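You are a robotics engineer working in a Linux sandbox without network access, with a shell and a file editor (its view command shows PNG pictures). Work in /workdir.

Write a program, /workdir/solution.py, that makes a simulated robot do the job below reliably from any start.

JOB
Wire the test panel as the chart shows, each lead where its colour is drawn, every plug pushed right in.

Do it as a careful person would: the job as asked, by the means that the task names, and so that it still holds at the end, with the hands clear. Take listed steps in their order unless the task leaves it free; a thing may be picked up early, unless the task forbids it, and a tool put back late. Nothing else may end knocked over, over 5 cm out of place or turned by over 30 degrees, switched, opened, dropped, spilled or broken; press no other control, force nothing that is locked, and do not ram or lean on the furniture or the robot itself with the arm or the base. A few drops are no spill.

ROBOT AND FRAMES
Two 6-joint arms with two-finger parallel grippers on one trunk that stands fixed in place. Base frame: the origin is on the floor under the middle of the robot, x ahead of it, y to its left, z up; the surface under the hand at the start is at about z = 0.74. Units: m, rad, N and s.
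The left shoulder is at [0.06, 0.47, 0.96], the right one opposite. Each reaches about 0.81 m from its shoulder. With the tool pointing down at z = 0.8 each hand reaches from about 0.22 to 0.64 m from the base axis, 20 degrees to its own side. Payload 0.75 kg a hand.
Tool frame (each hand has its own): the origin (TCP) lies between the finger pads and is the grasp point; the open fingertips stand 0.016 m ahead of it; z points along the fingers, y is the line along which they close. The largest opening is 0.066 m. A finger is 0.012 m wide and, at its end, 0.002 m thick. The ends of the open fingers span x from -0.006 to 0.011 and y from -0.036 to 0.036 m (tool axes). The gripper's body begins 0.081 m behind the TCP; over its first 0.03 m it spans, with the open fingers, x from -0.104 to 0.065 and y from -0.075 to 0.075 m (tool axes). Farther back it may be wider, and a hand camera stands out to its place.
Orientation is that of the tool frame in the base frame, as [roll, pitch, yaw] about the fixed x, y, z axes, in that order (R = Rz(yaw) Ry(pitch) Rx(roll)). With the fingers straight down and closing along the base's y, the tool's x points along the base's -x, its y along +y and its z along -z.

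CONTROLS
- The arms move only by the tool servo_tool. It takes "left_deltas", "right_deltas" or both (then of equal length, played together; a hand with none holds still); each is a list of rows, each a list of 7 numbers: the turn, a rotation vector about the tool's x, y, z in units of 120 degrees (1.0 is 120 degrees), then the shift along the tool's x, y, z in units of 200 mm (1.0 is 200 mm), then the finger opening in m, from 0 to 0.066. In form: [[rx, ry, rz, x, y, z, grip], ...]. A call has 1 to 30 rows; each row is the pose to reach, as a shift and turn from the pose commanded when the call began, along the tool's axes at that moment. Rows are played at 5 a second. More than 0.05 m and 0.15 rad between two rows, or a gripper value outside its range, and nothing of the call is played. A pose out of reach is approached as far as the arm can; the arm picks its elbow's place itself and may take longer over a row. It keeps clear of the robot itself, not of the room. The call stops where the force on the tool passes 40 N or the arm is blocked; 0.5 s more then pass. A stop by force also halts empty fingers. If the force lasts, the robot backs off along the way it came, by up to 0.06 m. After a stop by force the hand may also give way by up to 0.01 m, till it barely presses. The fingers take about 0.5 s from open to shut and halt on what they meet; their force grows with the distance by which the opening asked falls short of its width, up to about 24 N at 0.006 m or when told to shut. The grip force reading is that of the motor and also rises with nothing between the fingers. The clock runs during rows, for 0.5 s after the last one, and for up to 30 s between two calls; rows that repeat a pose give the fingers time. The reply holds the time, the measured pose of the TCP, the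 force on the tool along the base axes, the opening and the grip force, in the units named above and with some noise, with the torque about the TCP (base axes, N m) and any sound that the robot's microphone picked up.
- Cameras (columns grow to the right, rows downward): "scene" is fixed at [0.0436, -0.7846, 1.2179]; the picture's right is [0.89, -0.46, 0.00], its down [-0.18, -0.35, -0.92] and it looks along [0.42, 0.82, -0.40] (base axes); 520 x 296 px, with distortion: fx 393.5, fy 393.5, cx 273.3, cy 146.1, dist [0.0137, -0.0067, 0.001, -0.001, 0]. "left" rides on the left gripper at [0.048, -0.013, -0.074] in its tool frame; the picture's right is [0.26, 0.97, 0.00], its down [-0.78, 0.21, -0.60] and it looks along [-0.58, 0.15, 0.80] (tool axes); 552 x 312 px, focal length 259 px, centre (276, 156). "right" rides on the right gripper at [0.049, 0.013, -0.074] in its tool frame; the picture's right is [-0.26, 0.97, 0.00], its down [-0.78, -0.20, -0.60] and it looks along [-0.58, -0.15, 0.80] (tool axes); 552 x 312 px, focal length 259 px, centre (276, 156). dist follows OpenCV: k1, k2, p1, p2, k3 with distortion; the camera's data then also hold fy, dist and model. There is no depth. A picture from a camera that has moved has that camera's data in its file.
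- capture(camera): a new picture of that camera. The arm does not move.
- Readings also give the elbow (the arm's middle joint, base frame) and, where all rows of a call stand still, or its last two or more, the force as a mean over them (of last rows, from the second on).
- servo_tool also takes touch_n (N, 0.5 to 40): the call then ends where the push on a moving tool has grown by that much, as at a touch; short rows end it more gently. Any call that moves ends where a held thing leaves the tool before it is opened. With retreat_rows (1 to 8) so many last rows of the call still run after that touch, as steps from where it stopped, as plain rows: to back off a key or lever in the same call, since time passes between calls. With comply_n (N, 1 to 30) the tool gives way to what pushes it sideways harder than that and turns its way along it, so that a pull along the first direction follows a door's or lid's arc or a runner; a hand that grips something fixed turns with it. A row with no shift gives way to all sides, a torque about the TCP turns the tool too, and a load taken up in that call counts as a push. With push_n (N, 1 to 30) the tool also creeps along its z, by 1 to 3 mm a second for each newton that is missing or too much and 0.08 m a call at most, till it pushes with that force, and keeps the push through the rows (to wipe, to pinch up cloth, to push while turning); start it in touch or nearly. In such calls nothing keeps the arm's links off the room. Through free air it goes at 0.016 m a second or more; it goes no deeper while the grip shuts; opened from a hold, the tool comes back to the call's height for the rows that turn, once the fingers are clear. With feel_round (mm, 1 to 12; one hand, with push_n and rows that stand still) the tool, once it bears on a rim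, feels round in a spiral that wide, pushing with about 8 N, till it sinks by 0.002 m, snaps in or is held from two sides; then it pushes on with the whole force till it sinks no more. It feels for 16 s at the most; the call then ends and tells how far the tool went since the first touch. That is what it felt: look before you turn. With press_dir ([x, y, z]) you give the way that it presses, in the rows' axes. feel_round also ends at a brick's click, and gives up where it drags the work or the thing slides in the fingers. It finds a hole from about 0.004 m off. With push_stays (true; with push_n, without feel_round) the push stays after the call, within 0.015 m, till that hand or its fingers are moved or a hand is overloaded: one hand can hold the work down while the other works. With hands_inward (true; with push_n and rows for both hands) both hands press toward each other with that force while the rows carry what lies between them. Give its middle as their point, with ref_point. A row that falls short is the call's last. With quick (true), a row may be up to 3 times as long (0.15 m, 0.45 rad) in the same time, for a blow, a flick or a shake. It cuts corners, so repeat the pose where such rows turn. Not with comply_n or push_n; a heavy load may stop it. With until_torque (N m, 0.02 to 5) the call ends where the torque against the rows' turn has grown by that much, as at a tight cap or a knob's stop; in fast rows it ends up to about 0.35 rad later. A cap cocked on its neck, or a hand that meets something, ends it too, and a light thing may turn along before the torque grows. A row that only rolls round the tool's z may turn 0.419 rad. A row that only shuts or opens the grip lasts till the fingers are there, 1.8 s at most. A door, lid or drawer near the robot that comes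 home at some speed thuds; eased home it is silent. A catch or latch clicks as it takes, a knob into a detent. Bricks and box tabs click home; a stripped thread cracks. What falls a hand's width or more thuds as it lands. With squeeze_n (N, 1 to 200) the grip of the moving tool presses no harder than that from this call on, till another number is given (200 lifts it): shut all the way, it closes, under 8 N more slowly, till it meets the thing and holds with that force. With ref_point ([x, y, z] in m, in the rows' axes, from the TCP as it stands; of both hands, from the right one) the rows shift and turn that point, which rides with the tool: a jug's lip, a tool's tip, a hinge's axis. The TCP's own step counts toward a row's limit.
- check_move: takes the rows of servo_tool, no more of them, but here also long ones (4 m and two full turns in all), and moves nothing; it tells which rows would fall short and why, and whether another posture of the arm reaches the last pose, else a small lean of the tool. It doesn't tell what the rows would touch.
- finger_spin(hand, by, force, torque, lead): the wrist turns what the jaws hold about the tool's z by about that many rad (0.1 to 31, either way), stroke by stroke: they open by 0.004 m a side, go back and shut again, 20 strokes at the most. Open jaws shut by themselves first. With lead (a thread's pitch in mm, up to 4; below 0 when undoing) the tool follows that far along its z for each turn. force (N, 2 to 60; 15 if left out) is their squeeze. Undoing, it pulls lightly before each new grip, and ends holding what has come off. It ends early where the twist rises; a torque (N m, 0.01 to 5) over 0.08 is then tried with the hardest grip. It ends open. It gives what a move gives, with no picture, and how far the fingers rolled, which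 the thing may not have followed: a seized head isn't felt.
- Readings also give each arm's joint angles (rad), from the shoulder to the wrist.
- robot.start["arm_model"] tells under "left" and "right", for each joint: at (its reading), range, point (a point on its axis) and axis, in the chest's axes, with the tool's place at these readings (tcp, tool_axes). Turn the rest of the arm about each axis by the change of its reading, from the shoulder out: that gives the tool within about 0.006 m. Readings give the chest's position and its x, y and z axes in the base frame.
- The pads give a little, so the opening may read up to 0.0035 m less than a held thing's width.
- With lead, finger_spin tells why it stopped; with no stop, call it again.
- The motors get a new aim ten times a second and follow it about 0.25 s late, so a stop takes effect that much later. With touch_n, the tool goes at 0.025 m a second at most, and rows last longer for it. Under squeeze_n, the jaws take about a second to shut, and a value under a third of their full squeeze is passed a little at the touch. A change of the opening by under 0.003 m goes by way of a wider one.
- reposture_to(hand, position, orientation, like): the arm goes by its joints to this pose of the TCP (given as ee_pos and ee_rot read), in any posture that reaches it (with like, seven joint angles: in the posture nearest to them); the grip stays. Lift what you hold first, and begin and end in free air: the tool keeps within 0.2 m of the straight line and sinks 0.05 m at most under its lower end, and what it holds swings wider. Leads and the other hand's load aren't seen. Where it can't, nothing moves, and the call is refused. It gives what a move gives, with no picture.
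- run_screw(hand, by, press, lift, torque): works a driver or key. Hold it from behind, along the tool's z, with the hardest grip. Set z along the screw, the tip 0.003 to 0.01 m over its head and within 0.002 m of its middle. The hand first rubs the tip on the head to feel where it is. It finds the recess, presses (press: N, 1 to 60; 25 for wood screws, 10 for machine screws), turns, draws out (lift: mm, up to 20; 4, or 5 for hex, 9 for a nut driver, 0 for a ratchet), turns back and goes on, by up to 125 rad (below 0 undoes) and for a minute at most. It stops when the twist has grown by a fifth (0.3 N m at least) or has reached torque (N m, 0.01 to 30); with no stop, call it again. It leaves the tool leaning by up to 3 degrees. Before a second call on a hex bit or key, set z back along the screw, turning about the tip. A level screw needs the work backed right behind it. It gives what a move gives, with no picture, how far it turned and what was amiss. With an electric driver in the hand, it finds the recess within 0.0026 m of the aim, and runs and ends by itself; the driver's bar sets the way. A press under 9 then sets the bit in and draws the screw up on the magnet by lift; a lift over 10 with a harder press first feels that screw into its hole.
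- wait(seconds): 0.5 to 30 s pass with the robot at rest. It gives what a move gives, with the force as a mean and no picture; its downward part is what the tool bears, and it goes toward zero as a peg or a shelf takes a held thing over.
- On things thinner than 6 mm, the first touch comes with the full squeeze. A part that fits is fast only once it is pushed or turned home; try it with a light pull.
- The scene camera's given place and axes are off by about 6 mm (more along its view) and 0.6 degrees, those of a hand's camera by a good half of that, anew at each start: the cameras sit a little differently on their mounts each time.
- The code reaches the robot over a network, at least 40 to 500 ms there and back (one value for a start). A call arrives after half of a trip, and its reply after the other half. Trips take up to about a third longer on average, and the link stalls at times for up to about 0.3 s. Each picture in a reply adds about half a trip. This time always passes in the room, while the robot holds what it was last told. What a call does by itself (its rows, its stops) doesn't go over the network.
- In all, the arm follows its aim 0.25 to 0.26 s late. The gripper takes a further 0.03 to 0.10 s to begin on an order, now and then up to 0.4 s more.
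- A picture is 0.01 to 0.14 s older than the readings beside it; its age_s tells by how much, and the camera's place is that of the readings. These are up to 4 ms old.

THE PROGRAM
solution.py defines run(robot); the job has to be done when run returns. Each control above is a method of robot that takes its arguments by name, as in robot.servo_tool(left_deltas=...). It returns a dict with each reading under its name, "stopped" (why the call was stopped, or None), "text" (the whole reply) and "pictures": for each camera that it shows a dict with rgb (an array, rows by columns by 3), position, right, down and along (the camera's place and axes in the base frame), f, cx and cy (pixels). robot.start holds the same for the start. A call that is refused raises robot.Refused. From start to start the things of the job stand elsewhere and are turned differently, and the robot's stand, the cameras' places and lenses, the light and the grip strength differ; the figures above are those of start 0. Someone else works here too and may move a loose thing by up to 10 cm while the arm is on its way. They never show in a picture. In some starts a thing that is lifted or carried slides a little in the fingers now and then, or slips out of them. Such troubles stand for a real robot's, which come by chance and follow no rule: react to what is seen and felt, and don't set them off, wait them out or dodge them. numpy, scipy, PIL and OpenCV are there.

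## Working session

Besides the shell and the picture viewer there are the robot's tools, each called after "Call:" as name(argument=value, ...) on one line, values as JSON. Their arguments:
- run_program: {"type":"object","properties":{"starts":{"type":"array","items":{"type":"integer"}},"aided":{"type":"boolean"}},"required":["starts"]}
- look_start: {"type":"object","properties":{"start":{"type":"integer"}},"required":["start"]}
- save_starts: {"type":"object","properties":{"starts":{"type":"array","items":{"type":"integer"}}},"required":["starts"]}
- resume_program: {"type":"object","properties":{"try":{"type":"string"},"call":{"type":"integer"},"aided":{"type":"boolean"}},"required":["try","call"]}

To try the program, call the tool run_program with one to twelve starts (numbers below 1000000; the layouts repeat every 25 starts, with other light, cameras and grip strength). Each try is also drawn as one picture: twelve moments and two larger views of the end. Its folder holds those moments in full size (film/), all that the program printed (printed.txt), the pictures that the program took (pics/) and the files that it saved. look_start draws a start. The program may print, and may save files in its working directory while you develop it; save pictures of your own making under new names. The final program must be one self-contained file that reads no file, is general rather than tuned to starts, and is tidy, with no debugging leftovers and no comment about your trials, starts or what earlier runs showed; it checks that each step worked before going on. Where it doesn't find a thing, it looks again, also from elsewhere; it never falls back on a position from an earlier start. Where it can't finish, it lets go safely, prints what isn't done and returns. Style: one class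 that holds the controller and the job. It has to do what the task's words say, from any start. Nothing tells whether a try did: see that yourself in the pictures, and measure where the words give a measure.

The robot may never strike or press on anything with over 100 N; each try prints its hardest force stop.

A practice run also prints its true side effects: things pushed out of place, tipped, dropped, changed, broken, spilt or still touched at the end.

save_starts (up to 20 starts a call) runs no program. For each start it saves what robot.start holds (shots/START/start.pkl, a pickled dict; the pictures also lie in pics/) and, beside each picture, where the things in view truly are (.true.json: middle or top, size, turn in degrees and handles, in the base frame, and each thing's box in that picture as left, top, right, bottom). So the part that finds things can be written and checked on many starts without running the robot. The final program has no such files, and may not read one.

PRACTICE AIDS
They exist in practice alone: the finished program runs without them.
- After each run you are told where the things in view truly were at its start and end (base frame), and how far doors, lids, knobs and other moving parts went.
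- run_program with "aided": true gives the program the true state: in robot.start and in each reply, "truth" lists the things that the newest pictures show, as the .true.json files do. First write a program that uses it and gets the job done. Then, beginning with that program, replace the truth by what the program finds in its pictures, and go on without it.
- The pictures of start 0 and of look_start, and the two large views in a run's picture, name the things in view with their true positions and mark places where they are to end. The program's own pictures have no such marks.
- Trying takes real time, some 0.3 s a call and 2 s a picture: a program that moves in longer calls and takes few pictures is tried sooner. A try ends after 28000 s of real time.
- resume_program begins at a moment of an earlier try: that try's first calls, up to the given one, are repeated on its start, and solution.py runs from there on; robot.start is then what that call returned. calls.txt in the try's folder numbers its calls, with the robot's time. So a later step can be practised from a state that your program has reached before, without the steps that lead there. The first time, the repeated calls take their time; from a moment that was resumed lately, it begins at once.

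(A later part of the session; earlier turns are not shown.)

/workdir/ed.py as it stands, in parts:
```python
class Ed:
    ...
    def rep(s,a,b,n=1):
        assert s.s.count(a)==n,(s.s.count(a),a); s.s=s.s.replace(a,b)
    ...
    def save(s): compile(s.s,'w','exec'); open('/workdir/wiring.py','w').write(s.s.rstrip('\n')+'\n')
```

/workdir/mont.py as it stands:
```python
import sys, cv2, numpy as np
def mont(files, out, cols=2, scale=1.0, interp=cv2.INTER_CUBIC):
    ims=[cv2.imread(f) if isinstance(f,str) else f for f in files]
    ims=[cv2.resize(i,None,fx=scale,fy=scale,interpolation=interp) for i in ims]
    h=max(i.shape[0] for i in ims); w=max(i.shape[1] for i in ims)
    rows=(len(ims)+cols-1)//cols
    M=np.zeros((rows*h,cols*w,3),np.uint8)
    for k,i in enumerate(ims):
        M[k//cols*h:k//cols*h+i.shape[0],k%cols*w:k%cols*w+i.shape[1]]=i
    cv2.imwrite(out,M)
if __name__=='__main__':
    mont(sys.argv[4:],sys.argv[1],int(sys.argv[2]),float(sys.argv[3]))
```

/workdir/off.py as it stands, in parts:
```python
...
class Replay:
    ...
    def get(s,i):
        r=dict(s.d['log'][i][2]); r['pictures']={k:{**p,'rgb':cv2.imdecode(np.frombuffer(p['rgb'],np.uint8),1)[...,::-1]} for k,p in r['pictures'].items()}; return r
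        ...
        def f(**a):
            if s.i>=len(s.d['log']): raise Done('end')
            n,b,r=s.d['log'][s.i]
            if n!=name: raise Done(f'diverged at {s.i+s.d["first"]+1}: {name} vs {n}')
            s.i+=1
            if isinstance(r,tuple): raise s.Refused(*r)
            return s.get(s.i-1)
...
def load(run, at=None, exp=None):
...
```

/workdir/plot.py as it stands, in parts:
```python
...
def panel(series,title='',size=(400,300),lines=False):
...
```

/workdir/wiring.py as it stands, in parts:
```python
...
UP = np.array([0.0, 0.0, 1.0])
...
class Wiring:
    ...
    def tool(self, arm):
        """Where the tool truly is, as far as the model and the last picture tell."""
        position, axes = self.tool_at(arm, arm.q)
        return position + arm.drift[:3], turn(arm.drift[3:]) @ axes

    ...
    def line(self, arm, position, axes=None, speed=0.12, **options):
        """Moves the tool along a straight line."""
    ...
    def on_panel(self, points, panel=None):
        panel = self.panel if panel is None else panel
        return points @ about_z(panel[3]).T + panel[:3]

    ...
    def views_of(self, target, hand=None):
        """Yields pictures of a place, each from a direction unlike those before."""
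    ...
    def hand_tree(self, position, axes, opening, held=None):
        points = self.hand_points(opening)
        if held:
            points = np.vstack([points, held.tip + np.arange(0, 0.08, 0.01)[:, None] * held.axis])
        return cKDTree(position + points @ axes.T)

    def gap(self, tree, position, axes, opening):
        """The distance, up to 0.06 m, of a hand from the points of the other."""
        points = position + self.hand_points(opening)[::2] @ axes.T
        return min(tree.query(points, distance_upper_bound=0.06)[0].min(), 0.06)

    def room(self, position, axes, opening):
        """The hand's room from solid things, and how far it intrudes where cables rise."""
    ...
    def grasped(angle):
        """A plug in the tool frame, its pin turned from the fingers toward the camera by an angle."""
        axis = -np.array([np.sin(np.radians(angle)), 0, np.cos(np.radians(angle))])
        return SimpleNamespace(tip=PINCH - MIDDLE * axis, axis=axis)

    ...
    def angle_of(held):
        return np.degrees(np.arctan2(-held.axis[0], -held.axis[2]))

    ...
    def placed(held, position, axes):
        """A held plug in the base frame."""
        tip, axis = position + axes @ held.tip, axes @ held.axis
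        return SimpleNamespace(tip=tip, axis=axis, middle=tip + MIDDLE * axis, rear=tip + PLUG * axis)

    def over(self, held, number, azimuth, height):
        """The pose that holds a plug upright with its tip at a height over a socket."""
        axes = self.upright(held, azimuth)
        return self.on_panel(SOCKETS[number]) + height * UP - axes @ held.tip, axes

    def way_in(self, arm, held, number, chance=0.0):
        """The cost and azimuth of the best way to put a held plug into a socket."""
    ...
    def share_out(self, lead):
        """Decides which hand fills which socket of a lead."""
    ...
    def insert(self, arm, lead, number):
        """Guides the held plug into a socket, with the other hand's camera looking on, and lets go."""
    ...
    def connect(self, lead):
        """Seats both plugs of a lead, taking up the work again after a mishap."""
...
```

```bash
cd /workdir && cat dry.py mk.py dev/job.py dev/harness.py; cat dev/lib1.py | head -50; cat off.py lg.py ed.py
```

```text
"""kinematic dry run of the planning"""
from off import *
import time, copy
def dry(shift, verbose=False):
    d,G=load('037_start0',43); S=G['SOCKETS']; UP=G['UP']; NS=SimpleNamespace
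    [setattr(a,'held',None) for a in d.arms.values()]; d.random=np.random.default_rng(0); d.reply=dict(d.reply); d.quiet=not verbose; d.mark=lambda *a:None
    sh=np.r_[shift,0]; d.panel=d.panel+np.r_[sh,0]; d.chart=d.panel
    homes={(7,16):(0.29,1),(9,15):(0.37,1),(3,4):(0.45,1),(8,17):(0.53,1),(10,13):(0.29,-1),(1,2):(0.37,-1),(11,14):(0.45,-1),(0,6):(0.53,-1),(5,12):(0.292,0)}
    st=NS(rows=0,lead=None,hung=None,step='',ev=[],worst={})
    def rears():
        r=[d.placed(a.held,*d.tool(a)).rear for a in d.arms.values() if a.held]
        if st.step.startswith('take_from') and len(r)==2 and any(n in d.seated for n in st.lead.sockets): r=r[:1]
        return r+[d.on_panel(S[n])+0.0365*UP for n in st.lead.sockets if n in d.seated and not (st.step=='let_go' and len(r)==2)] if st.lead else []
    def follow(paths,speed=0.2,hold=0,push=None):
        n=len(next(iter(paths.values()))); st.rows+=n+4
        for k in range(n):
            for h,p in paths.items(): d.arms[h].q=p[k]
            poses=[(*d.tool(a),a.grip if a.grip>0 else 0.011) for a in d.arms.values()]
            m=dict(room=min(d.room(*p)[0] for p in poses), gap=d.gap(d.hand_tree(*poses[0]),*poses[1]))
            r=rears(); m['slack']=0.29-max([np.linalg.norm(a-b) for a in r for b in r]+[0])
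            m['q4']=min(a.q[4] for a in d.arms.values()); m['lim']=min(np.minimum(a.q-a.limits[0],a.limits[1]-a.q).min() for a in d.arms.values())
            for key,v in m.items():
                if v<st.worst.get(key,(9,))[0]: st.worst[key]=(v,st.step)
    d.follow=follow
    def set_grip(arm,o,**k): arm.grip=o; d.reply[arm.name+'_width']=o; st.rows+=6; return o
    d.set_grip=set_grip; d.look=lambda arm:None; d.check_hold=lambda *a:True; d.measure_hold=lambda a:None
    def locate(lead):
        x,s=homes[lead.sockets]; y={1:0.18,-1:-0.24,0:0.03}[s]; ax=np.array([0,s or -1,0.]); 
        list(G['islice'](d.views_of(np.array([x,y,0.757])+sh),2))
        return [NS(tip=np.array([x+e,y,0.757])+sh-0.026*ax,axis=ax,middle=np.array([x+e,y,0.757])+sh+0.003*ax) for e in (-0.02,0.02)],[]
    d.locate=locate
    def find_plugs(views,lead,near,within=0):
        h=next(a for a in d.arms.values() if a.held); p=d.placed(h.held,*d.tool(h))
        if any(n in d.seated for n in lead.sockets): p.merit=1; p.merits=np.ones(1); return [p]
        m=p.middle+np.array([-0.02,-0.03*h.side,-0.243]); st.ev.append('hang%s'%np.round(1000*(m-near)).astype(int))
        return [NS(middle=m,tip=m-G['MIDDLE']*UP,axis=UP,merit=1,merits=np.ones(1))]
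    d.find_plugs=find_plugs
    def take(g,lead,views):
        d.line(g.arm,g.position,g.axes); g.held=d.grasped(d.angle_of(g),g.along); g.arm.held=g.held; g.arm.grip=0; d.reply[g.arm.name+'_width']=0.003 if d.by_pin(g.held) else 0.011
        st.ev.append('%s%d(%.1f)'%(g.arm.name[0].upper(),d.angle_of(g.held),g.cost))
    d.take=take
    d.dip=lambda *a:True; d.stand_off=lambda *a:0; d.cable_above=lambda v,l,p:p.middle+[0.01,0,0.123]; d.likeness=lambda *a:None; d.refine_plug=lambda *a:find_plugs([],st.lead,None)[0]
    def push_home(arm,n,az):
        d.line(arm,*d.over(arm.held,n,az,-0.0155)); st.ev.append('%s>%d@%d(%.1f)'%(arm.name[0].upper(),n,az,d.way_in(arm,arm.held,n)[0])); return True
    d.push_home=push_home
    for name in ('pick_up','hang','hold_out','take_from','insert','let_go'):
        def wrap(f,name=name):
            def g(*a,**k):
                old=st.step; st.step=name
                try: return f(*a,**k)
                except G['Trouble'] as t:
                    if not old: st.ev.append('!!%s:%s'%(name,t)); 
                    raise
                finally: st.step=old
            return g
        setattr(d,name,wrap(getattr(d,name)))
    for l in d.leads: l.place=np.array([homes[l.sockets][0],{1:0.18,-1:-0.24,0:0.03}[homes[l.sockets][1]],0.757])+sh
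    d.leads.sort(key=d.order); t0=time.time()
    for lead in d.leads:
        st.lead=lead; st.ev=[]; st.worst={}; r0=st.rows
        d.connect(lead)
        w=st.worst; bad=[f'{k} {w[k][0]:.3f} {w[k][1]}' for k,lim in dict(room=-0.002,gap=0.015,slack=0.04,q4=0.15,lim=0.1).items() if w[k][0]<lim]
        print(lead.sockets,' '.join(st.ev[:12]),'%ds'%((st.rows-r0)/5),bad or '')
        for a in d.arms.values(): a.held=None
    print('shift',shift,'sim',st.rows/5,'cpu',round(time.time()-t0))
if __name__=='__main__':
    shifts=[(x,y) for x in (0,0.05) for y in (-0.05,0,0.05,0.1)]
    for i in sys.argv[1:]: dry(shifts[int(i)])
"""mk.py experiment [run call]: builds solution.py for development"""
import sys, pickle, base64
s=open('wiring.py').read()+open('dev/harness.py').read()+open('dev/lib1.py').read()+open(f'dev/{sys.argv[1]}.py').read()
if len(sys.argv)>2:
    d=pickle.load(open(f'runs/{sys.argv[2]}/log.pkl','rb')); print(sorted(d['states']))
    s+='\nBLOB = %r\n'%base64.b64encode(d['states'][int(sys.argv[3])]).decode()
open('solution.py','w').write(s)
LEADS = 9; MAXT = 7
def experiment(d):
    if d.panel is None:
        d.survey(); d.read_chart(); d.take_stock(); d.leads.sort(key=d.order)
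        d.note('PLACES', [(l.sockets, None if l.place is None else l.place.round(3).tolist()) for l in d.leads]); d.mark('stock')
    try:
        for lead in [l for l in d.leads if not all(n in d.seated for n in l.sockets)][:LEADS]:
            d.connect(lead); d.put_down(lead); d.save()
        d.inspect(); d.mark('end')
        for a in d.arms.values(): d.park(a)
    finally:
        print('SEATED', sorted(d.seated), 'troubles', getattr(d, 'troubles', 0), 'cpu', round(time.process_time()))

# ---- development harness
import pickle, time, base64, zlib, traceback, copy
np.set_printoptions(precision=4, suppress=True, linewidth=220)
def _fmt(w):
    if isinstance(w, (float, np.floating)): return '%.4g' % w
    if isinstance(w, np.ndarray) and w.dtype.kind == 'f': return '[' + ' '.join('%.4g' % round(v, 4 if np.abs(w).max() < 1.5 else 1) for v in w.ravel()) + ']'
    return str(w)
class Abort(Exception): pass
class Dev(Wiring):
    def __init__(s, robot):
        s.log = []; s.meta = {}; s.ncall = 0; s.t0 = time.time(); s.states = {}
        if 'left' in robot.start['pictures'] and 'right' in robot.start['pictures'] and 'arm_model' in robot.start: super().__init__(robot)
        else: s.robot, s.reply = robot, robot.start
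    quiet = False
    def note(s, *w, **k):
        if s.quiet or (w and isinstance(w[0], str) and w[0] in globals().get('MUTE', ())): return
        line = ' '.join(['%4d %5.0f %5.0f' % (s.ncall, s.reply['t'], time.time()-s.t0)] + [_fmt(x) for x in w])
        if getattr(s.robot, 'offline', False) is True: print(line)
        else:
            with open('notes.txt', 'a') as f: print(line, file=f)
        if w and isinstance(w[0], str) and w[0] == 'TROUBLE':
            s.troubles = getattr(s, 'troubles', 0) + 1
            if globals().get('MAXT'):
                s.snap('scene', 'left', 'right')
                if s.troubles >= MAXT: raise Abort()
    def call(s, name, **a):
        s.ncall += 1
        try:
            r = super().call(name, **a)
        except Trouble as e:
            if isinstance(e.__cause__, s.robot.Refused): s.log.append((name, a, e.args))
            raise
        c = dict(r); c['pictures'] = {k: {**p, 'rgb': cv2.imencode('.png', np.ascontiguousarray(p['rgb'][..., ::-1]))[1].tobytes()} for k, p in r.get('pictures', {}).items()}
        s.log.append((name, a, c))
        x = [l for l in r['text'].split('\n')[1:] if not any(k in l for k in ('_ee_', '_ft_', '_torque', '_width', 'gripper_force', 'joint angles', 'elbow', 'chest', 'joints allow', 'mean force', 'stops so far', 'truth'))]
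        if x: s.note('REPLY', ' | '.join(x)[:260])
        return r
    def look(s, arm, *a, **k):
        v = super().look(arm, *a, **k)
        s.meta[s.ncall] = {k: copy.deepcopy(x) for k, x in vars(v).items() if k not in ('rgb', 'grey', 'smooth', 'fingers', 'misfit')}; v.number = s.ncall
        return v
    def state(s):
        return {k: v for k, v in vars(s).items() if k not in ('robot', 'log', 'meta', 'states', 't0') and not callable(v)}
    def mark(s, name=None):
        s.states[s.ncall] = zlib.compress(pickle.dumps({**s.state(), 'reply': {**s.reply, 'pictures': {}}})); s.note('MARK', name)
    def load(s, blob):
        vars(s).update(pickle.loads(zlib.decompress(base64.b64decode(blob))))
        s.troubles = 0
        if getattr(s, 'chart', None) is None: s.chart = s.panel
        if not hasattr(s, 'random'): s.random = np.random.default_rng(0)
        for a in s.arms.values():
            if not hasattr(a, 'lead'): a.lead = LEAD.copy(); a.lead_spread = np.diag(LEAD_SPREAD**2)
    def save(s):
        if getattr(s.robot, 'offline', False) is not True:
            pickle.dump(dict(start=s.robot.start, log=s.log, states=s.states, meta=s.meta, first=s.ncall-len(s.log), blob=globals().get('BLOB')), open('log.pkl', 'wb'))
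    def where(s, arm, tag=''):
        p, R = s.tool(arm); s.note(tag, arm.name, 'tool', p, 'z', R[:, 2], 'q', arm.q.round(2), 'F', s.reply[arm.name+'_ft_force'], 'w', s.reply[arm.name+'_width'])
    def snap(s, *cams):
        for c in cams: s.call('capture', camera=c)
def run(robot):
    d = Dev(robot)
    if globals().get('BLOB'): d.load(BLOB)
    try:
        experiment(d)
    except Abort: print('aborted')
    finally:
        d.save()

cv2.setNumThreads(1)

cv2.setNumThreads(1)
def truth_held(d, arm):
    """true centre (mm, from the nearest socket's seated centre), yaw, tilt of the plug nearest the tool"""
    r = next((e[2] for e in d.log[::-1] if e[0] == 'capture'), {})
    th = r.get('truth') or []
    th = th.get('things', th) if isinstance(th, dict) else th
    p = d.tool(arm)[0]
    pl = [t for t in th if t['name'].endswith('plug')]
    if not pl: return None
    t = min(pl, key=lambda t: np.linalg.norm(np.array(t['centre']) - p))
    return t['centre'], t.get('yaw'), t.get('tilt')
def tell(d, arm, k, tag=''):
    v = d.look(arm); local = d.hand_view(v)
    old = arm.held; d.quiet = True
    try: d.check_hold(arm, v, 6)
    except Trouble as t: d.quiet = False; d.note(t)
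    d.quiet = False
    h = arm.held; arm.held = old
    p, R = d.tool(arm); s = d.on_panel(SOCKETS[k])
    d.note(tag, 'tip', (1000*(p+R@h.tip-s)).round(1), 'mid', (1000*(p+R@(h.tip+MIDDLE*h.axis)-s)).round(1), 'in hand', (1000*h.tip).round(1), round(d.angle_of(h), 1), 'F' if v.fixed else 'nofix', d.reply[arm.name+'_ft_force'], truth_held(d, arm))
    return h
def hover(d, arm, k, az, heights=(0.012, 0.004, 0.003, 0.003)):
    for height in heights:
        d.line(arm, *d.over(arm, k, az, height), speed=0.08)
        miss = d.sight_tip(arm, k)
        if height < 0.01 and np.linalg.norm(miss[:2]) < 0.0012: break
def stereo(d, arm, k, tag=''):
    other = next(a for a in d.arms.values() if a is not arm)
    v = d.look(arm); w = d.look(other); p, R = d.tool(arm); s = d.on_panel(SOCKETS[k])
    fit = d.fit_plug([v, w], p + R@arm.held.tip, R@arm.held.axis, np.diag([0.003]*3+[0.1]*3)**2)
    fit = d.fit_plug([v, w], fit.tip, fit.axis, np.diag([0.003]*3+[0.1]*3)**2)
    h = SimpleNamespace(tip=R.T@(fit.tip-p), axis=R.T@fit.axis)
    d.note(tag, 'ST tip', (1000*(fit.tip-s)).round(1), 'lean', np.degrees(fit.axis[:2]).round(1), 'in hand', (1000*h.tip).round(1), round(d.angle_of(h), 1), fit.support.round(2), int(v.fixed), int(w.fixed), d.reply[arm.name+'_ft_force'], truth_held(d, arm))
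    return h
def regrip(d, arm, k, az, angle=45):
    d.set_grip(arm, CLEAR); arm.held = d.grasped(angle)
    for _ in range(2):
        d.line(arm, *d.over(arm, k, az, -PIN-0.0007), speed=0.05); d.look(arm)
    d.set_grip(arm, 0.0); arm.held = stereo(d, arm, k, 'regrip')
def pull(d, arm):
    d.line(arm, d.tool(arm)[0] + 0.032*UP, speed=0.04)
def est(d, arm, k, s=0.0):
    p, R = d.tool(arm); return (1000*(p+R@(arm.held.tip+s*arm.held.axis)-d.on_panel(SOCKETS[k]))).round(1)
def feel(d, arm, share, push, radius):
    J = d.jacobian(arm, arm.q, PINCH)[:3]; way = unit(J @ (SOFTNESS*-J[2])); way = unit(share*way - (1-share)*UP)
    r = d.call('servo_tool', **{arm.name+'_deltas': [[0.0]*7]*2}, push_n=push, press_dir=[float(v) for v in arm.command[1].T@way], feel_round=radius)
    if not r['stopped']:
        up = [float(v) for v in arm.command[1].T@UP*0.02/0.2]
        r = d.call('servo_tool', **{arm.name+'_deltas': [[0.0]*3+up+[0.0]]}, touch_n=0.5)
"""offline replay of a logged try with the present code"""
import pickle, sys, numpy as np, cv2, base64
class Done(Exception): pass
class Replay:
    offline=True
    class Refused(Exception): pass
    def __init__(s, run, at=None):
        s.d=pickle.load(open(f'/workdir/runs/{run}/log.pkl','rb')); s.start=s.d['start']; s.i=0 if at is None else at-s.d['first']
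    def get(s,i):
        r=dict(s.d['log'][i][2]); r['pictures']={k:{**p,'rgb':cv2.imdecode(np.frombuffer(p['rgb'],np.uint8),1)[...,::-1]} for k,p in r['pictures'].items()}; return r
    def __getattr__(s,name):
        def f(**a):
            if s.i>=len(s.d['log']): raise Done('end')
            n,b,r=s.d['log'][s.i]
            if n!=name: raise Done(f'diverged at {s.i+s.d["first"]+1}: {name} vs {n}')
            s.i+=1
            if isinstance(r,tuple): raise s.Refused(*r)
            return s.get(s.i-1)
        return f
def load(run, at=None, exp=None):
    G={}; exec(compile(open('/workdir/wiring.py').read(),'wiring.py','exec'),G); exec(compile(open('/workdir/dev/harness.py').read(),'dev/harness.py','exec'),G)
    exec(compile(open('/workdir/dev/lib1.py').read(),'dev/lib1.py','exec'),G)
    if exp: exec(compile(open(f'/workdir/dev/{exp}.py').read(),f'dev/{exp}.py','exec'),G)
    r=Replay(run,at); d=G['Dev'](r)
    if at is not None and at in r.d['states']:
        d.load(base64.b64encode(r.d['states'][at]))
        j=r.i-1
        while j>=0 and (r.d['log'][j][0]=='capture' or isinstance(r.d['log'][j][2],tuple)): j-=1
        if j>=0: d.reply=r.get(j)
    elif r.d['blob']: d.load(r.d['blob'])
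    return d,G

from types import SimpleNamespace
from mont import mont
_L={}
def log(run):
    if run not in _L: _L[run]=pickle.load(open(f'/workdir/runs/{run}/log.pkl','rb'))
    return _L[run]
def pic(run,n):
    L=log(run); p=list(L['log'][n-1-L['first']][2]['pictures'].values())[0]
    return cv2.imdecode(np.frombuffer(p['rgb'],np.uint8),1)
def captures(run):
    L=log(run); return [(i+1+L['first'],e[1]['camera']) for i,e in enumerate(L['log']) if e[0]=='capture']
def view(run,n,d=None):
    v=SimpleNamespace(**log(run)['meta'][n]); v.rgb=np.ascontiguousarray(pic(run,n)[...,::-1],dtype=np.float32); v.grey=v.rgb.mean(2); v.smooth=cv2.GaussianBlur(v.rgb,(0,0),0.7); v.number=n; v.misfit=None
    if d: v.fingers=d.finger_mask(v).astype(np.float32)
    return v
def show(run,ns,cols=3,scale=1.0,out='/workdir/v/a.png'):
    ims=[]
    for n in ns:
        im=pic(run,n).copy(); cv2.putText(im,str(n),(4,16),0,0.55,(0,255,255),2); ims.append(im)
    mont(ims,out,cols,scale)
def draw_plug(d,v,p,half=None,scale=4,gamma=1.0):
    uv,n,w=d.outline(v,p.tip,p.axis); c=d.project(v,p.tip+0.026*p.axis)
    half=half or int(0.034*v.f/np.linalg.norm(p.tip-v.position))
    M=np.array([[scale,0,(half-c[0])*scale],[0,scale,(half-c[1])*scale]]); s=2*half*scale
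    im=cv2.warpAffine((255*(v.rgb[...,::-1]/255)**gamma).astype(np.uint8),M,(s,s),flags=cv2.INTER_CUBIC)
    for q,k in zip(uv,w): cv2.circle(im,tuple(np.round(M@np.r_[q,1]).astype(int).tolist()),2,(255,0,255) if k>0 else (0,255,255),-1)
    cv2.circle(im,tuple(np.round(M@np.r_[d.project(v,p.tip),1]).astype(int).tolist()),2,(0,0,255),-1)
    return im
if __name__=='__main__':
    run=sys.argv[1]
    if len(sys.argv)==2: print(captures(run))
    else:
        ns=[]
        for a in sys.argv[4:]:
            if '-' in a:
                lo,hi=map(int,a.split('-')); ns+=[n for n,c in captures(run) if lo<=n<=hi]
            else: ns.append(int(a))
        show(run,ns,int(sys.argv[2]),float(sys.argv[3]))
"""lg.py RUN [from to] [all]: the log, shortened"""
import sys,re
run=sys.argv[1]; lo=int(sys.argv[2]) if len(sys.argv)>2 else 0; hi=int(sys.argv[3]) if len(sys.argv)>3 else 10**9
skip=sys.argv[4].split(',') if len(sys.argv)>4 else ['fix','stock','glance']
import os
f=f'/workdir/runs/{run}/notes.txt'
for l in open(f if os.path.exists(f) else f'/workdir/runs/{run}/printed.txt'):
    w=l.split()
    if len(w)>3 and w[0].isdigit():
        if not lo<=int(w[0])<=hi or w[3] in skip: continue
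        l=re.sub(r'( \| )?stops so far: \d+, the hardest at \d+ N','',l)
        if l.split()[3:]==['REPLY']: continue
        l=l.replace('out of reach, approached as far as the arm can','SHORT')
        l=' '.join(w[:1]+l.split()[3:])
    print(l.rstrip()[:190])
class Ed:
    def __init__(s): s.s=open('/workdir/wiring.py').read()
    def rep(s,a,b,n=1):
        assert s.s.count(a)==n,(s.s.count(a),a); s.s=s.s.replace(a,b)
    def between(s,a,b,new):
        assert s.s.count(a)==1,(s.s.count(a),a)
        i=s.s.index(a); j=len(s.s) if b is None else s.s.index(b,i+1); s.s=s.s[:i]+new+s.s[j:]
    def method(s,name,new):
        import re
        m=re.search(r'^(    @staticmethod\n)?    def %s\('%name,s.s,re.M); assert m,name
        n=re.search(r'(?<=\n)(    (@staticmethod|def |# ---)|\S)',s.s[m.end():])
        j=m.end()+n.start() if n else len(s.s)
        s.s=s.s[:m.start()]+(new.strip('\n')+'\n\n' if new.strip() else '')+s.s[j:]
    def save(s): compile(s.s,'w','exec'); open('/workdir/wiring.py','w').write(s.s.rstrip('\n')+'\n')
```

```bash
cd /workdir && cat > dry.py <<'EOF'
"""kinematic dry run of the planning"""
from off import *
import time, copy
def dry(shift, verbose=False):
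    d,G=load('037_start0',43); S=G['SOCKETS']; UP=G['UP']; NS=SimpleNamespace; MID=G['MIDDLE']
    [setattr(a,'held',None) for a in d.arms.values()]; d.random=np.random.default_rng(0); d.reply=dict(d.reply); d.quiet=not verbose; d.mark=lambda *a:None
    sh=np.r_[shift,0]; d.panel=d.panel+np.r_[sh,0]; d.chart=d.panel
    homes={(7,16):(0.29,1),(9,15):(0.37,1),(3,4):(0.45,1),(8,17):(0.53,1),(10,13):(0.29,-1),(1,2):(0.37,-1),(11,14):(0.45,-1),(0,6):(0.53,-1),(5,12):(0.292,0)}
    st=NS(rows=0,lead=None,laid=None,step='',ev=[],worst={},cpu={})
    def rears():
        r=[d.placed(a.held,*d.tool(a)).rear for a in d.arms.values() if a.held]
        if st.laid is not None: r.append(st.laid.middle+0.023*st.laid.axis)
        return r+[d.on_panel(S[n])+0.0365*UP for n in st.lead.sockets if n in d.seated] if st.lead else []
    def follow(paths,speed=0.2,hold=0,push=None):
        n=len(next(iter(paths.values()))); st.rows+=n+4
        for k in range(n):
            for h,p in paths.items(): d.arms[h].q=p[k]
            poses=[(*d.tool(a),a.grip if a.grip>0 else 0.011) for a in d.arms.values()]
            m=dict(room=min(d.room(*p)[0] for p in poses), gap=d.gap(d.hand_tree(*poses[0]),*poses[1]))
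            r=rears(); m['slack']=0.29-max([np.linalg.norm(a-b) for a in r for b in r]+[0])
            m['q4']=min(a.q[4] for a in d.arms.values()); m['lim']=min(np.minimum(a.q-a.limits[0],a.limits[1]-a.q).min() for a in d.arms.values())
            for key,v in m.items():
                if v<st.worst.get(key,(9,))[0]: st.worst[key]=(v,st.step)
    d.follow=follow
    def set_grip(arm,o,**k): arm.grip=o; d.reply[arm.name+'_width']=o; st.rows+=6; return o
    d.set_grip=set_grip; d.look=lambda arm:None; d.check_hold=lambda *a:True; d.measure_hold=lambda a:None
    def locate(lead):
        if st.laid is not None:
            list(G['islice'](d.views_of(st.laid.middle),2)); p=st.laid; p.merit=1; p.tip=p.middle-MID*p.axis; return [p],[]
        x,s=homes[lead.sockets]; y={1:0.18,-1:-0.24,0:0.03}[s]; ax=np.array([0,s or -1,0.]); 
        list(G['islice'](d.views_of(np.array([x,y,0.757])+sh),2))
        return [NS(tip=np.array([x+e,y,0.757])+sh-0.026*ax,axis=ax,middle=np.array([x+e,y,0.757])+sh+0.003*ax,merit=1) for e in (-0.02,0.02)],[]
    d.locate=locate
    def find_hanging(views,lead,near):
        h=next(a for a in d.arms.values() if a.held); p=d.placed(h.held,*d.tool(h))
        m=p.middle+np.array([-0.02,-0.03*h.side,-0.243]); st.ev.append('hang%s'%np.round(1000*(m-near)).astype(int))
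        return NS(middle=m,tip=m-MID*UP,axis=UP,merit=1,merits=np.ones(1),support=np.ones(1),cable=m+[0.01,0,0.123])
    d.find_hanging=find_hanging; d.sight_again=lambda plug,*a:plug
    def take(g,plug,lead):
        d.line(g.arm,g.position,g.axes); g.arm.held=d.grasped(d.angle_of(g)); g.arm.grip=0; d.reply[g.arm.name+'_width']=0.011; st.laid=None
        st.ev.append('%s%d(%.1f)'%(g.arm.name[0].upper(),d.angle_of(g.arm.held),g.cost))
    d.take=take
    d.dip=lambda *a:True; d.stand_off=lambda *a:0; d.likeness=lambda *a:None
    def push_home(arm,n,az):
        d.line(arm,*d.over(arm.held,n,az,-0.0155)); st.ev.append('%s>%d@%d(%.1f)'%(arm.name[0].upper(),n,az,d.way_in(arm,arm.held,n)[0])); return True
    d.push_home=push_home
    note=d.note
    def mynote(*w):
        if w and w[0]=='lay': st.next=NS(middle=w[3],axis=w[4]); st.ev.append('lay %s(%.1f) %s %s'%(w[1][0].upper(),w[2],(1000*(w[3]-d.panel[:3])).round().astype(int),w[4][:2].round(1)))
        note(*w)
    d.note=mynote
    for name in ('pick_up','hang','take_hanging','insert','lay_down'):
        def wrap(f,name=name):
            def g(*a,**k):
                old=st.step; st.step=name; t=time.process_time()
                try:
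                    r=f(*a,**k)
                    if name=='lay_down': st.laid=st.next
                    return r
                except G['Trouble'] as e:
                    if not old: st.ev.append('!!%s:%s'%(name,e)); 
                    raise
                finally: st.step=old; st.cpu[name]=max(st.cpu.get(name,0),round(time.process_time()-t,1))
            return g
        setattr(d,name,wrap(getattr(d,name)))
    for l in d.leads: l.place=np.array([homes[l.sockets][0],{1:0.18,-1:-0.24,0:0.03}[homes[l.sockets][1]],0.757])+sh
    d.leads.sort(key=d.order); t0=time.time()
    for lead in d.leads:
        st.lead=lead; st.ev=[]; st.worst={}; r0=st.rows; st.laid=None
        d.connect(lead)
        w=st.worst; bad=[f'{k} {w[k][0]:.3f} {w[k][1]}' for k,lim in dict(room=-0.002,gap=0.015,slack=0.04,q4=0.15,lim=0.1).items() if w[k][0]<lim]
        print(lead.sockets,' '.join(st.ev[:12]),'%ds'%((st.rows-r0)/5),bad or '')
        for a in d.arms.values(): a.held=None
    print('shift',shift,'sim',st.rows/5,'cpu',round(time.time()-t0),st.cpu)
if __name__=='__main__':
    shifts=[(x,y) for x in (0,0.05) for y in (-0.05,0,0.05,0.1)]
    for i in sys.argv[1:]: dry(shifts[int(i)])
EOF
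(timeout 550 python dry.py 4 1 > /tmp/d1.txt 2>&1 &) ; timeout 550 python dry.py 7 3 > /tmp/d2.txt 2>&1; sleep 5; cat /tmp/d1.txt /tmp/d2.txt
```

```text
(5, 12) R48(0.7) hang[ 0  4 -3] L45(4.6) R>5@55(0.4) lay L(3.0) [-63 -68   6] [-0.3  1. ] R48(1.2) !!insert:the left arm cannot reach [0.38  0.08  1.518] !!insert:the left arm cannot reach [0.38  0.08  1.518] !!insert:the left arm cannot reach [0.38  0.08  1.536] !!insert:the left arm cannot reach [0.3  0.38 1.22] !!insert:the left arm cannot reach [0.3   0.38  1.261] !!insert:the left arm cannot reach [0.3   0.38  1.261] 98s ['room -0.002 pick_up']
(3, 4) L48(4.2) hang[ 0 -4 -3] R50(0.9) R>3@10(0.4) lay L(3.0) [-62 -68   6] [-0.3  1. ] R48(1.5) !!insert:the left arm cannot reach [0.38  0.08  1.518] !!insert:the left arm cannot reach [0.38  0.08  1.518] !!insert:the left arm cannot reach [0.38  0.08  1.536] !!insert:the left arm cannot reach [0.3  0.38 1.22] !!insert:the left arm cannot reach [0.3   0.38  1.261] !!insert:the left arm cannot reach [0.3   0.38  1.261] 98s ['room -0.002 pick_up']
(1, 2) R48(1.0) hang[ 0  4 -3] L50(0.8) L>1@-20(0.3) R>2@15(0.7) 66s 
(0, 6) R48(0.5) hang[ 0  4 -3] L50(1.1) L>0@-70(0.6) R>6@25(0.2) 65s 
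(9, 15) L48(0.5) hang[ 0 -4 -3] R50(0.9) R>9@15(0.4) L>15@-30(0.2) 68s 
(8, 17) L48(0.9) hang[ 0 -4 -3] R45(1.0) L>8@-25(0.6) R>17@10(0.5) 72s 
(7, 16) L48(1.3) hang[ 0 -4 -3] R45(1.4) L>7@-20(1.0) R>16@15(0.8) 72s 
(10, 13) R48(1.6) hang[ 0  4 -3] L45(0.9) R>10@100(1.4) L>13@-20(0.3) 68s 
(11, 14) R48(1.3) hang[ 0  4 -3] L45(1.3) R>11@90(1.1) L>14@-15(0.7) 73s 
shift (0.05, -0.05) sim 684.2 cpu 99 {'pick_up': 2.7, 'hang': 0.5, 'take_hanging': 5.2, 'insert': 2.0, 'lay_down': 5.2}
(5, 12) R48(0.7) hang[ 0  4 -3] L45(4.6) R>5@10(0.4) lay L(2.3) [-48  67   6] [ 0.3 -0.9] R48(1.2) !!insert:the left arm cannot reach [0.35  0.08  1.351] !!insert:the left arm cannot reach [0.35  0.08  1.351] !!insert:the left arm cannot reach [0.35  0.08  1.376] !!insert:the left arm cannot reach [0.35  0.08  1.406] !!insert:the left arm cannot reach [0.35  0.08  1.439] !!insert:the left arm cannot reach [0.35  0.08  1.439] 101s ['room -0.002 pick_up']
(3, 4) L48(0.5) hang[ 0 -4 -3] R45(1.4) L>3@-25(0.2) R>4@15(0.8) 73s 
(1, 2) R48(1.0) hang[ 0  4 -3] L45(0.9) L>1@-15(0.3) R>2@15(0.7) 69s 
(0, 6) R48(0.4) hang[ 0  4 -3] L45(1.2) L>0@-70(0.6) R>6@35(0.2) 67s 
(9, 15) L48(0.5) hang[ 0 -4 -3] R45(0.9) L>9@-25(0.3) R>15@25(0.3) 70s 
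(8, 17) L48(1.0) hang[ 0 -4 -3] R45(1.0) L>8@-20(0.8) R>17@20(0.4) 70s 
(7, 16) L48(1.3) hang[ 0 -4 -3] R45(1.4) L>7@-15(1.1) R>16@15(0.8) 72s 
(10, 13) R48(1.9) hang[ 0  4 -3] L45(0.9) R>10@80(1.6) L>13@-20(0.4) 68s 
(11, 14) R48(1.4) hang[ 0  4 -3] L45(1.4) R>11@90(1.1) L>14@-15(0.8) 72s 
shift (0, 0) sim 667.0 cpu 105 {'pick_up': 3.1, 'hang': 0.5, 'take_hanging': 5.6, 'insert': 2.6, 'lay_down': 7.0}
(5, 12) L48(0.3) hang[ 0 -4 -3] R50(0.9) L>5@-25(0.2) R>12@20(0.3) 61s ['lim 0.067 pick_up']
(3, 4) L48(0.6) hang[ 0 -4 -3] R50(1.9) L>3@-10(0.4) R>4@85(1.3) 69s ['room -0.004 insert']
(1, 2) R48(4.3) hang[ 0  4 -3] L45(1.0) L>1@-65(0.4) lay R(3.2) [-60 -68   6] [-0.2  1. ] L48(1.6) !!insert:the right arm cannot reach [ 0.38  -0.08   1.404] !!insert:the right arm cannot reach [ 0.38  -0.08   1.404] !!insert:the right arm cannot reach [ 0.38  -0.08   1.426] !!insert:the right arm cannot reach [ 0.38  -0.08   1.452] !!insert:the right arm cannot reach [ 0.38  -0.08   1.483] !!insert:the right arm cannot reach [ 0.38  -0.08   1.483] 96s ['room -0.002 pick_up']
(0, 6) R48(4.2) hang[ 0  4 -3] L45(1.0) L>0@-60(0.6) lay R(2.8) [-60 -68   6] [-0.2  1. ] L48(1.3) !!insert:the right arm cannot reach [ 0.38  -0.08   1.404] !!insert:the right arm cannot reach [ 0.38  -0.08   1.404] !!insert:the right arm cannot reach [ 0.38  -0.08   1.426] !!insert:the right arm cannot reach [ 0.38  -0.08   1.452] !!insert:the right arm cannot reach [ 0.38  -0.08   1.483] !!insert:the right arm cannot reach [ 0.38  -0.08   1.483] 101s ['room -0.002 pick_up']
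(9, 15) L48(0.6) hang[ 0 -4 -3] R50(0.8) L>9@-15(0.4) R>15@30(0.2) 63s 
(8, 17) L48(1.0) hang[ 0 -4 -3] R45(0.9) L>8@-70(0.7) R>17@20(0.3) 69s 
(7, 16) L48(0.9) hang[ 0 -4 -3] R45(1.3) L>7@-65(0.6) R>16@15(0.7) 69s 
(10, 13) R48(1.7) hang[ 0  4 -3] L45(1.1) R>10@30(1.5) L>13@-5(0.5) 73s 
(11, 14) R48(1.8) hang[ 0  4 -3] L45(1.4) R>11@90(1.5) L>14@-10(0.8) 71s 
shift (0.05, 0.1) sim 674.0 cpu 96 {'pick_up': 2.1, 'hang': 0.4, 'take_hanging': 4.6, 'insert': 2.2, 'lay_down': 5.4}
(5, 12) L48(0.4) hang[ 0 -4 -3] R45(0.9) L>5@-25(0.2) R>12@20(0.3) 64s 
(3, 4) L48(0.8) hang[ 0 -4 -3] R50(1.1) L>4@-75(0.6) R>3@15(0.8) 68s 
(1, 2) R48(1.1) hang[ 0  4 -3] L45(1.0) L>1@-5(0.4) R>2@35(0.9) 71s 
(0, 6) R48(4.2) hang[ 0  4 -3] L45(1.1) L>0@-65(0.6) lay R(2.8) [-56 -67   6] [-0.1  1. ] L48(1.3) !!insert:the right arm cannot reach [ 0.35  -0.08   1.393] !!insert:the right arm cannot reach [ 0.35  -0.08   1.393] !!insert:the right arm cannot reach [ 0.35  -0.08   1.415] !!insert:the right arm cannot reach [ 0.35  -0.08   1.443] !!insert:the right arm cannot reach [ 0.35  -0.08   1.473] !!insert:the right arm cannot reach [ 0.35  -0.08   1.473] 99s ['room -0.002 pick_up']
(9, 15) L48(0.6) hang[ 0 -4 -3] R45(0.7) L>9@-15(0.4) R>15@35(0.2) 66s 
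(8, 17) L48(1.0) hang[ 0 -4 -3] R45(0.9) L>8@-70(0.8) R>17@25(0.3) 69s 
(7, 16) L48(0.9) hang[ 0 -4 -3] R45(1.3) L>7@-70(0.7) R>16@15(0.7) 74s 
(10, 13) R48(1.7) hang[ 0  4 -3] L45(1.0) R>10@30(1.4) L>13@-15(0.5) 74s 
(11, 14) R48(1.8) hang[ 0  4 -3] L45(1.4) R>11@90(1.5) L>14@-10(0.8) 72s 
shift (0, 0.1) sim 659.6 cpu 113 {'pick_up': 3.2, 'hang': 0.6, 'take_hanging': 6.3, 'insert': 3.0, 'lay_down': 7.0}
```

```bash
cd /workdir && grep -E "share|MARK|insert|TROUBLE" runs/039_start0/notes.txt | cut -c1-200 | head -60; python - <<'EOF'
from ed import Ed
e=Ed()
e.rep('''        if top[2] < bottom[2] + 0.15:
            return
        ahead, length''','''        if top[2] < bottom[2] + 0.15 or not (low.held and high.held):
            return
        ahead, length''')
e.save()
EOF
cat > /tmp/sh.py <<'EOF'
import sys; sys.path.insert(0,'/workdir')
from off import *
d,G=load('037_start0',43); p0=d.panel.copy(); d.random=np.random.default_rng(0)
print(p0)
for sh in [(0,0),(0.05,0),(0.05,-0.05)]:
    d.panel=p0+np.r_[sh,0,0]; d.chart=d.panel
    for l in d.leads:
        if l.sockets in ((5,12),(3,4)): d.share_out(l)
EOF
python /tmp/sh.py
```

```text
  52   150   178 MARK stock
  52   150   178 share {5: 'right', 12: 'right'} {('left', 5): inf, ('left', 12): inf, ('right', 5): 0.4, ('right', 12): 0.4}
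  67   190   209 MARK (5, 12)
  82   226   248 MARK (5, 12)
  82   226   248 insert 5 right 15
 103   260   291 MARK (5, 12)
 120   298   337 MARK (5, 12)
 120   298   337 insert 12 right 10
 148   337   394 MARK (5, 12)
 148   337   395 share {0: 'right', 6: 'left'} {('left', 0): 0.4, ('left', 6): 0.4, ('right', 0): 0.7, ('right', 6): 0.7}
 162   369   420 MARK (0, 6)
 177   407   461 MARK (0, 6)
 177   407   462 insert 0 right 35
 198   443   511 MARK (0, 6)
 198   443   511 insert 6 left -15
 216   467   543 MARK (0, 6)
 216   467   543 share {3: 'left', 4: 'right'} {('left', 3): 0.2, ('left', 4): inf, ('right', 3): 0.5, ('right', 4): 0.9}
 230   495   567 MARK (3, 4)
 245   532   607 MARK (3, 4)
 245   532   608 insert 3 left -15
 263   562   649 MARK (3, 4)
 263   562   650 insert 4 right -25
 282   590   687 MARK (3, 4)
 282   590   688 share {1: 'right', 2: 'left'} {('left', 1): 1.1, ('left', 2): 0.8, ('right', 1): 0.9, ('right', 2): 0.7}
 296   620   711 MARK (1, 2)
 311   659   752 MARK (1, 2)
 311   659   752 insert 2 left -25
 332   692   807 MARK (1, 2)
 332   692   807 insert 1 right 25
 354   727   874 MARK (1, 2)
 354   727   874 share {9: 'left', 15: 'right'} {('left', 9): 0.3, ('left', 15): 0.3, ('right', 9): 0.3, ('right', 15): 0.3}
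 369   764   902 MARK (9, 15)
 384   801   941 MARK (9, 15)
 384   801   942 insert 9 left -25
 406   836   996 MARK (9, 15)
 406   836   996 insert 15 right 25
 424   861  1034 MARK (9, 15)
 424   861  1035 share {7: 'left', 16: 'right'} {('left', 7): 0.8, ('left', 16): 0.6, ('right', 7): 1.1, ('right', 16): 0.4}
 439   895  1063 MARK (7, 16)
 456   938  1113 MARK (7, 16)
 456   938  1115 insert 7 left -15
 475   973  1174 MARK (7, 16)
 475   973  1175 insert 16 right 30
 493   999  1216 MARK (7, 16)
 493   999  1217 share {11: 'right', 14: 'left'} {('left', 11): 1.9, ('left', 14): 0.3, ('right', 11): 1.3, ('right', 14): 0.6}
 507  1031  1245 MARK (11, 14)
 525  1080  1299 TROUBLE the fingers did not get round a plug
 529  1082  1302 MARK (11, 14)
 547  1129  1352 TROUBLE the fingers did not get round a plug
 551  1132  1356 MARK (11, 14)
 565  1176  1401 TROUBLE the fingers missed a plug
 570  1180  1406 MARK (11, 14)
 587  1222  1451 MARK (11, 14)
 587  1222  1452 insert 11 right 5
 606  1255  1515 MARK (11, 14)
 606  1255  1516 insert 14 left 0
 610  1268  1535 TROUBLE an arm did not get to its goal
 614  1270  1541 MARK (11, 14)
 614  1270  1541 insert 14 left -15
 617  1275  1549 TROUBLE an arm did not get to its goal
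[ 0.4425 -0.0268  0.7927  0.0158]
  43    87     0 share {3: 'left', 4: 'right'} {('left', 3): 0.2, ('left', 4): inf, ('right', 3): 0.3, ('right', 4): 0.4}
  43    87     1 share {5: 'right', 12: 'right'} {('left', 5): inf, ('left', 12): inf, ('right', 5): 0.4, ('right', 12): 0.4}
  43    87     1 share {3: 'left', 4: 'right'} {('left', 3): 0.1, ('left', 4): inf, ('right', 3): 0.3, ('right', 4): 0.4}
  43    87     1 share {5: 'right', 12: 'right'} {('left', 5): inf, ('left', 12): inf, ('right', 5): 0.4, ('right', 12): 0.4}
  43    87     1 share {3: 'right', 4: 'right'} {('left', 3): inf, ('left', 4): inf, ('right', 3): 0.4, ('right', 4): 0.4}
  43    87     1 share {5: 'right', 12: 'right'} {('left', 5): inf, ('left', 12): inf, ('right', 5): 0.4, ('right', 12): 0.4}
```

```bash
cd /workdir && (timeout 550 python dry.py 4 1 > /tmp/d1.txt 2>&1 &) ; timeout 550 python dry.py 7 6 > /tmp/d2.txt 2>&1; sleep 8; cat /tmp/d1.txt /tmp/d2.txt | grep -E "lay|shift|!!|\['"
```

```text
(5, 12) L48(0.3) hang[ 0 -4 -3] R50(0.9) L>5@-25(0.2) R>12@20(0.3) 61s ['lim 0.067 pick_up']
(3, 4) L48(0.6) hang[ 0 -4 -3] R50(1.9) L>3@-10(0.4) R>4@85(1.3) 69s ['room -0.004 insert']
(1, 2) R48(4.3) hang[ 0  4 -3] L45(1.0) L>1@-65(0.4) lay R(3.2) [-60 -68   6] [-0.2  1. ] L48(1.6) L>2@-10(0.8) 100s ['room -0.002 pick_up']
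(0, 6) R48(4.2) hang[ 0  4 -3] L45(1.0) L>0@-60(0.6) lay R(2.8) [-60 -68   6] [-0.2  1. ] L48(1.3) L>6@-60(0.5) 107s ['room -0.002 pick_up']
shift (0.05, 0.1) sim 698.2 cpu 74 {'pick_up': 1.8, 'hang': 0.4, 'take_hanging': 3.5, 'insert': 1.6, 'lay_down': 3.2}
(0, 6) R48(4.2) hang[ 0  4 -3] L45(1.0) L>0@-65(0.6) lay R(2.6) [-53 -67   6] [0.1 1. ] L48(1.3) L>6@-10(0.4) 102s ['room -0.002 pick_up']
shift (0.05, 0.05) sim 667.6 cpu 75 {'pick_up': 2.3, 'hang': 0.6, 'take_hanging': 5.0, 'insert': 2.7, 'lay_down': 4.2}
```

```bash
cd /workdir && cat /tmp/d1.txt | grep -E "lay|shift|!!|\['"; python mk.py job
```

```text
(5, 12) R48(0.7) hang[ 0  4 -3] L45(4.6) R>5@55(0.4) lay L(3.0) [-63 -68   6] [-0.3  1. ] R48(1.2) R>12@55(0.4) 103s ['room -0.002 pick_up']
(3, 4) L48(4.2) hang[ 0 -4 -3] R45(1.0) R>3@-5(0.5) lay L(3.4) [-62 -68   6] [-0.3  1. ] R48(1.9) R>4@-20(1.2) 111s ['room -0.002 pick_up']
shift (0.05, -0.05) sim 707.4 cpu 80 {'pick_up': 2.6, 'hang': 0.5, 'take_hanging': 4.3, 'insert': 1.9, 'lay_down': 4.5}
(5, 12) R48(0.7) hang[ 0  4 -3] L45(4.6) R>5@10(0.4) lay L(2.3) [-48  67   6] [ 0.3 -0.9] R48(1.2) R>12@20(0.4) 107s ['room -0.002 pick_up']
shift (0, 0) sim 673.8 cpu 85 {'pick_up': 3.0, 'hang': 0.5, 'take_hanging': 6.0, 'insert': 2.3, 'lay_down': 4.5}
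```

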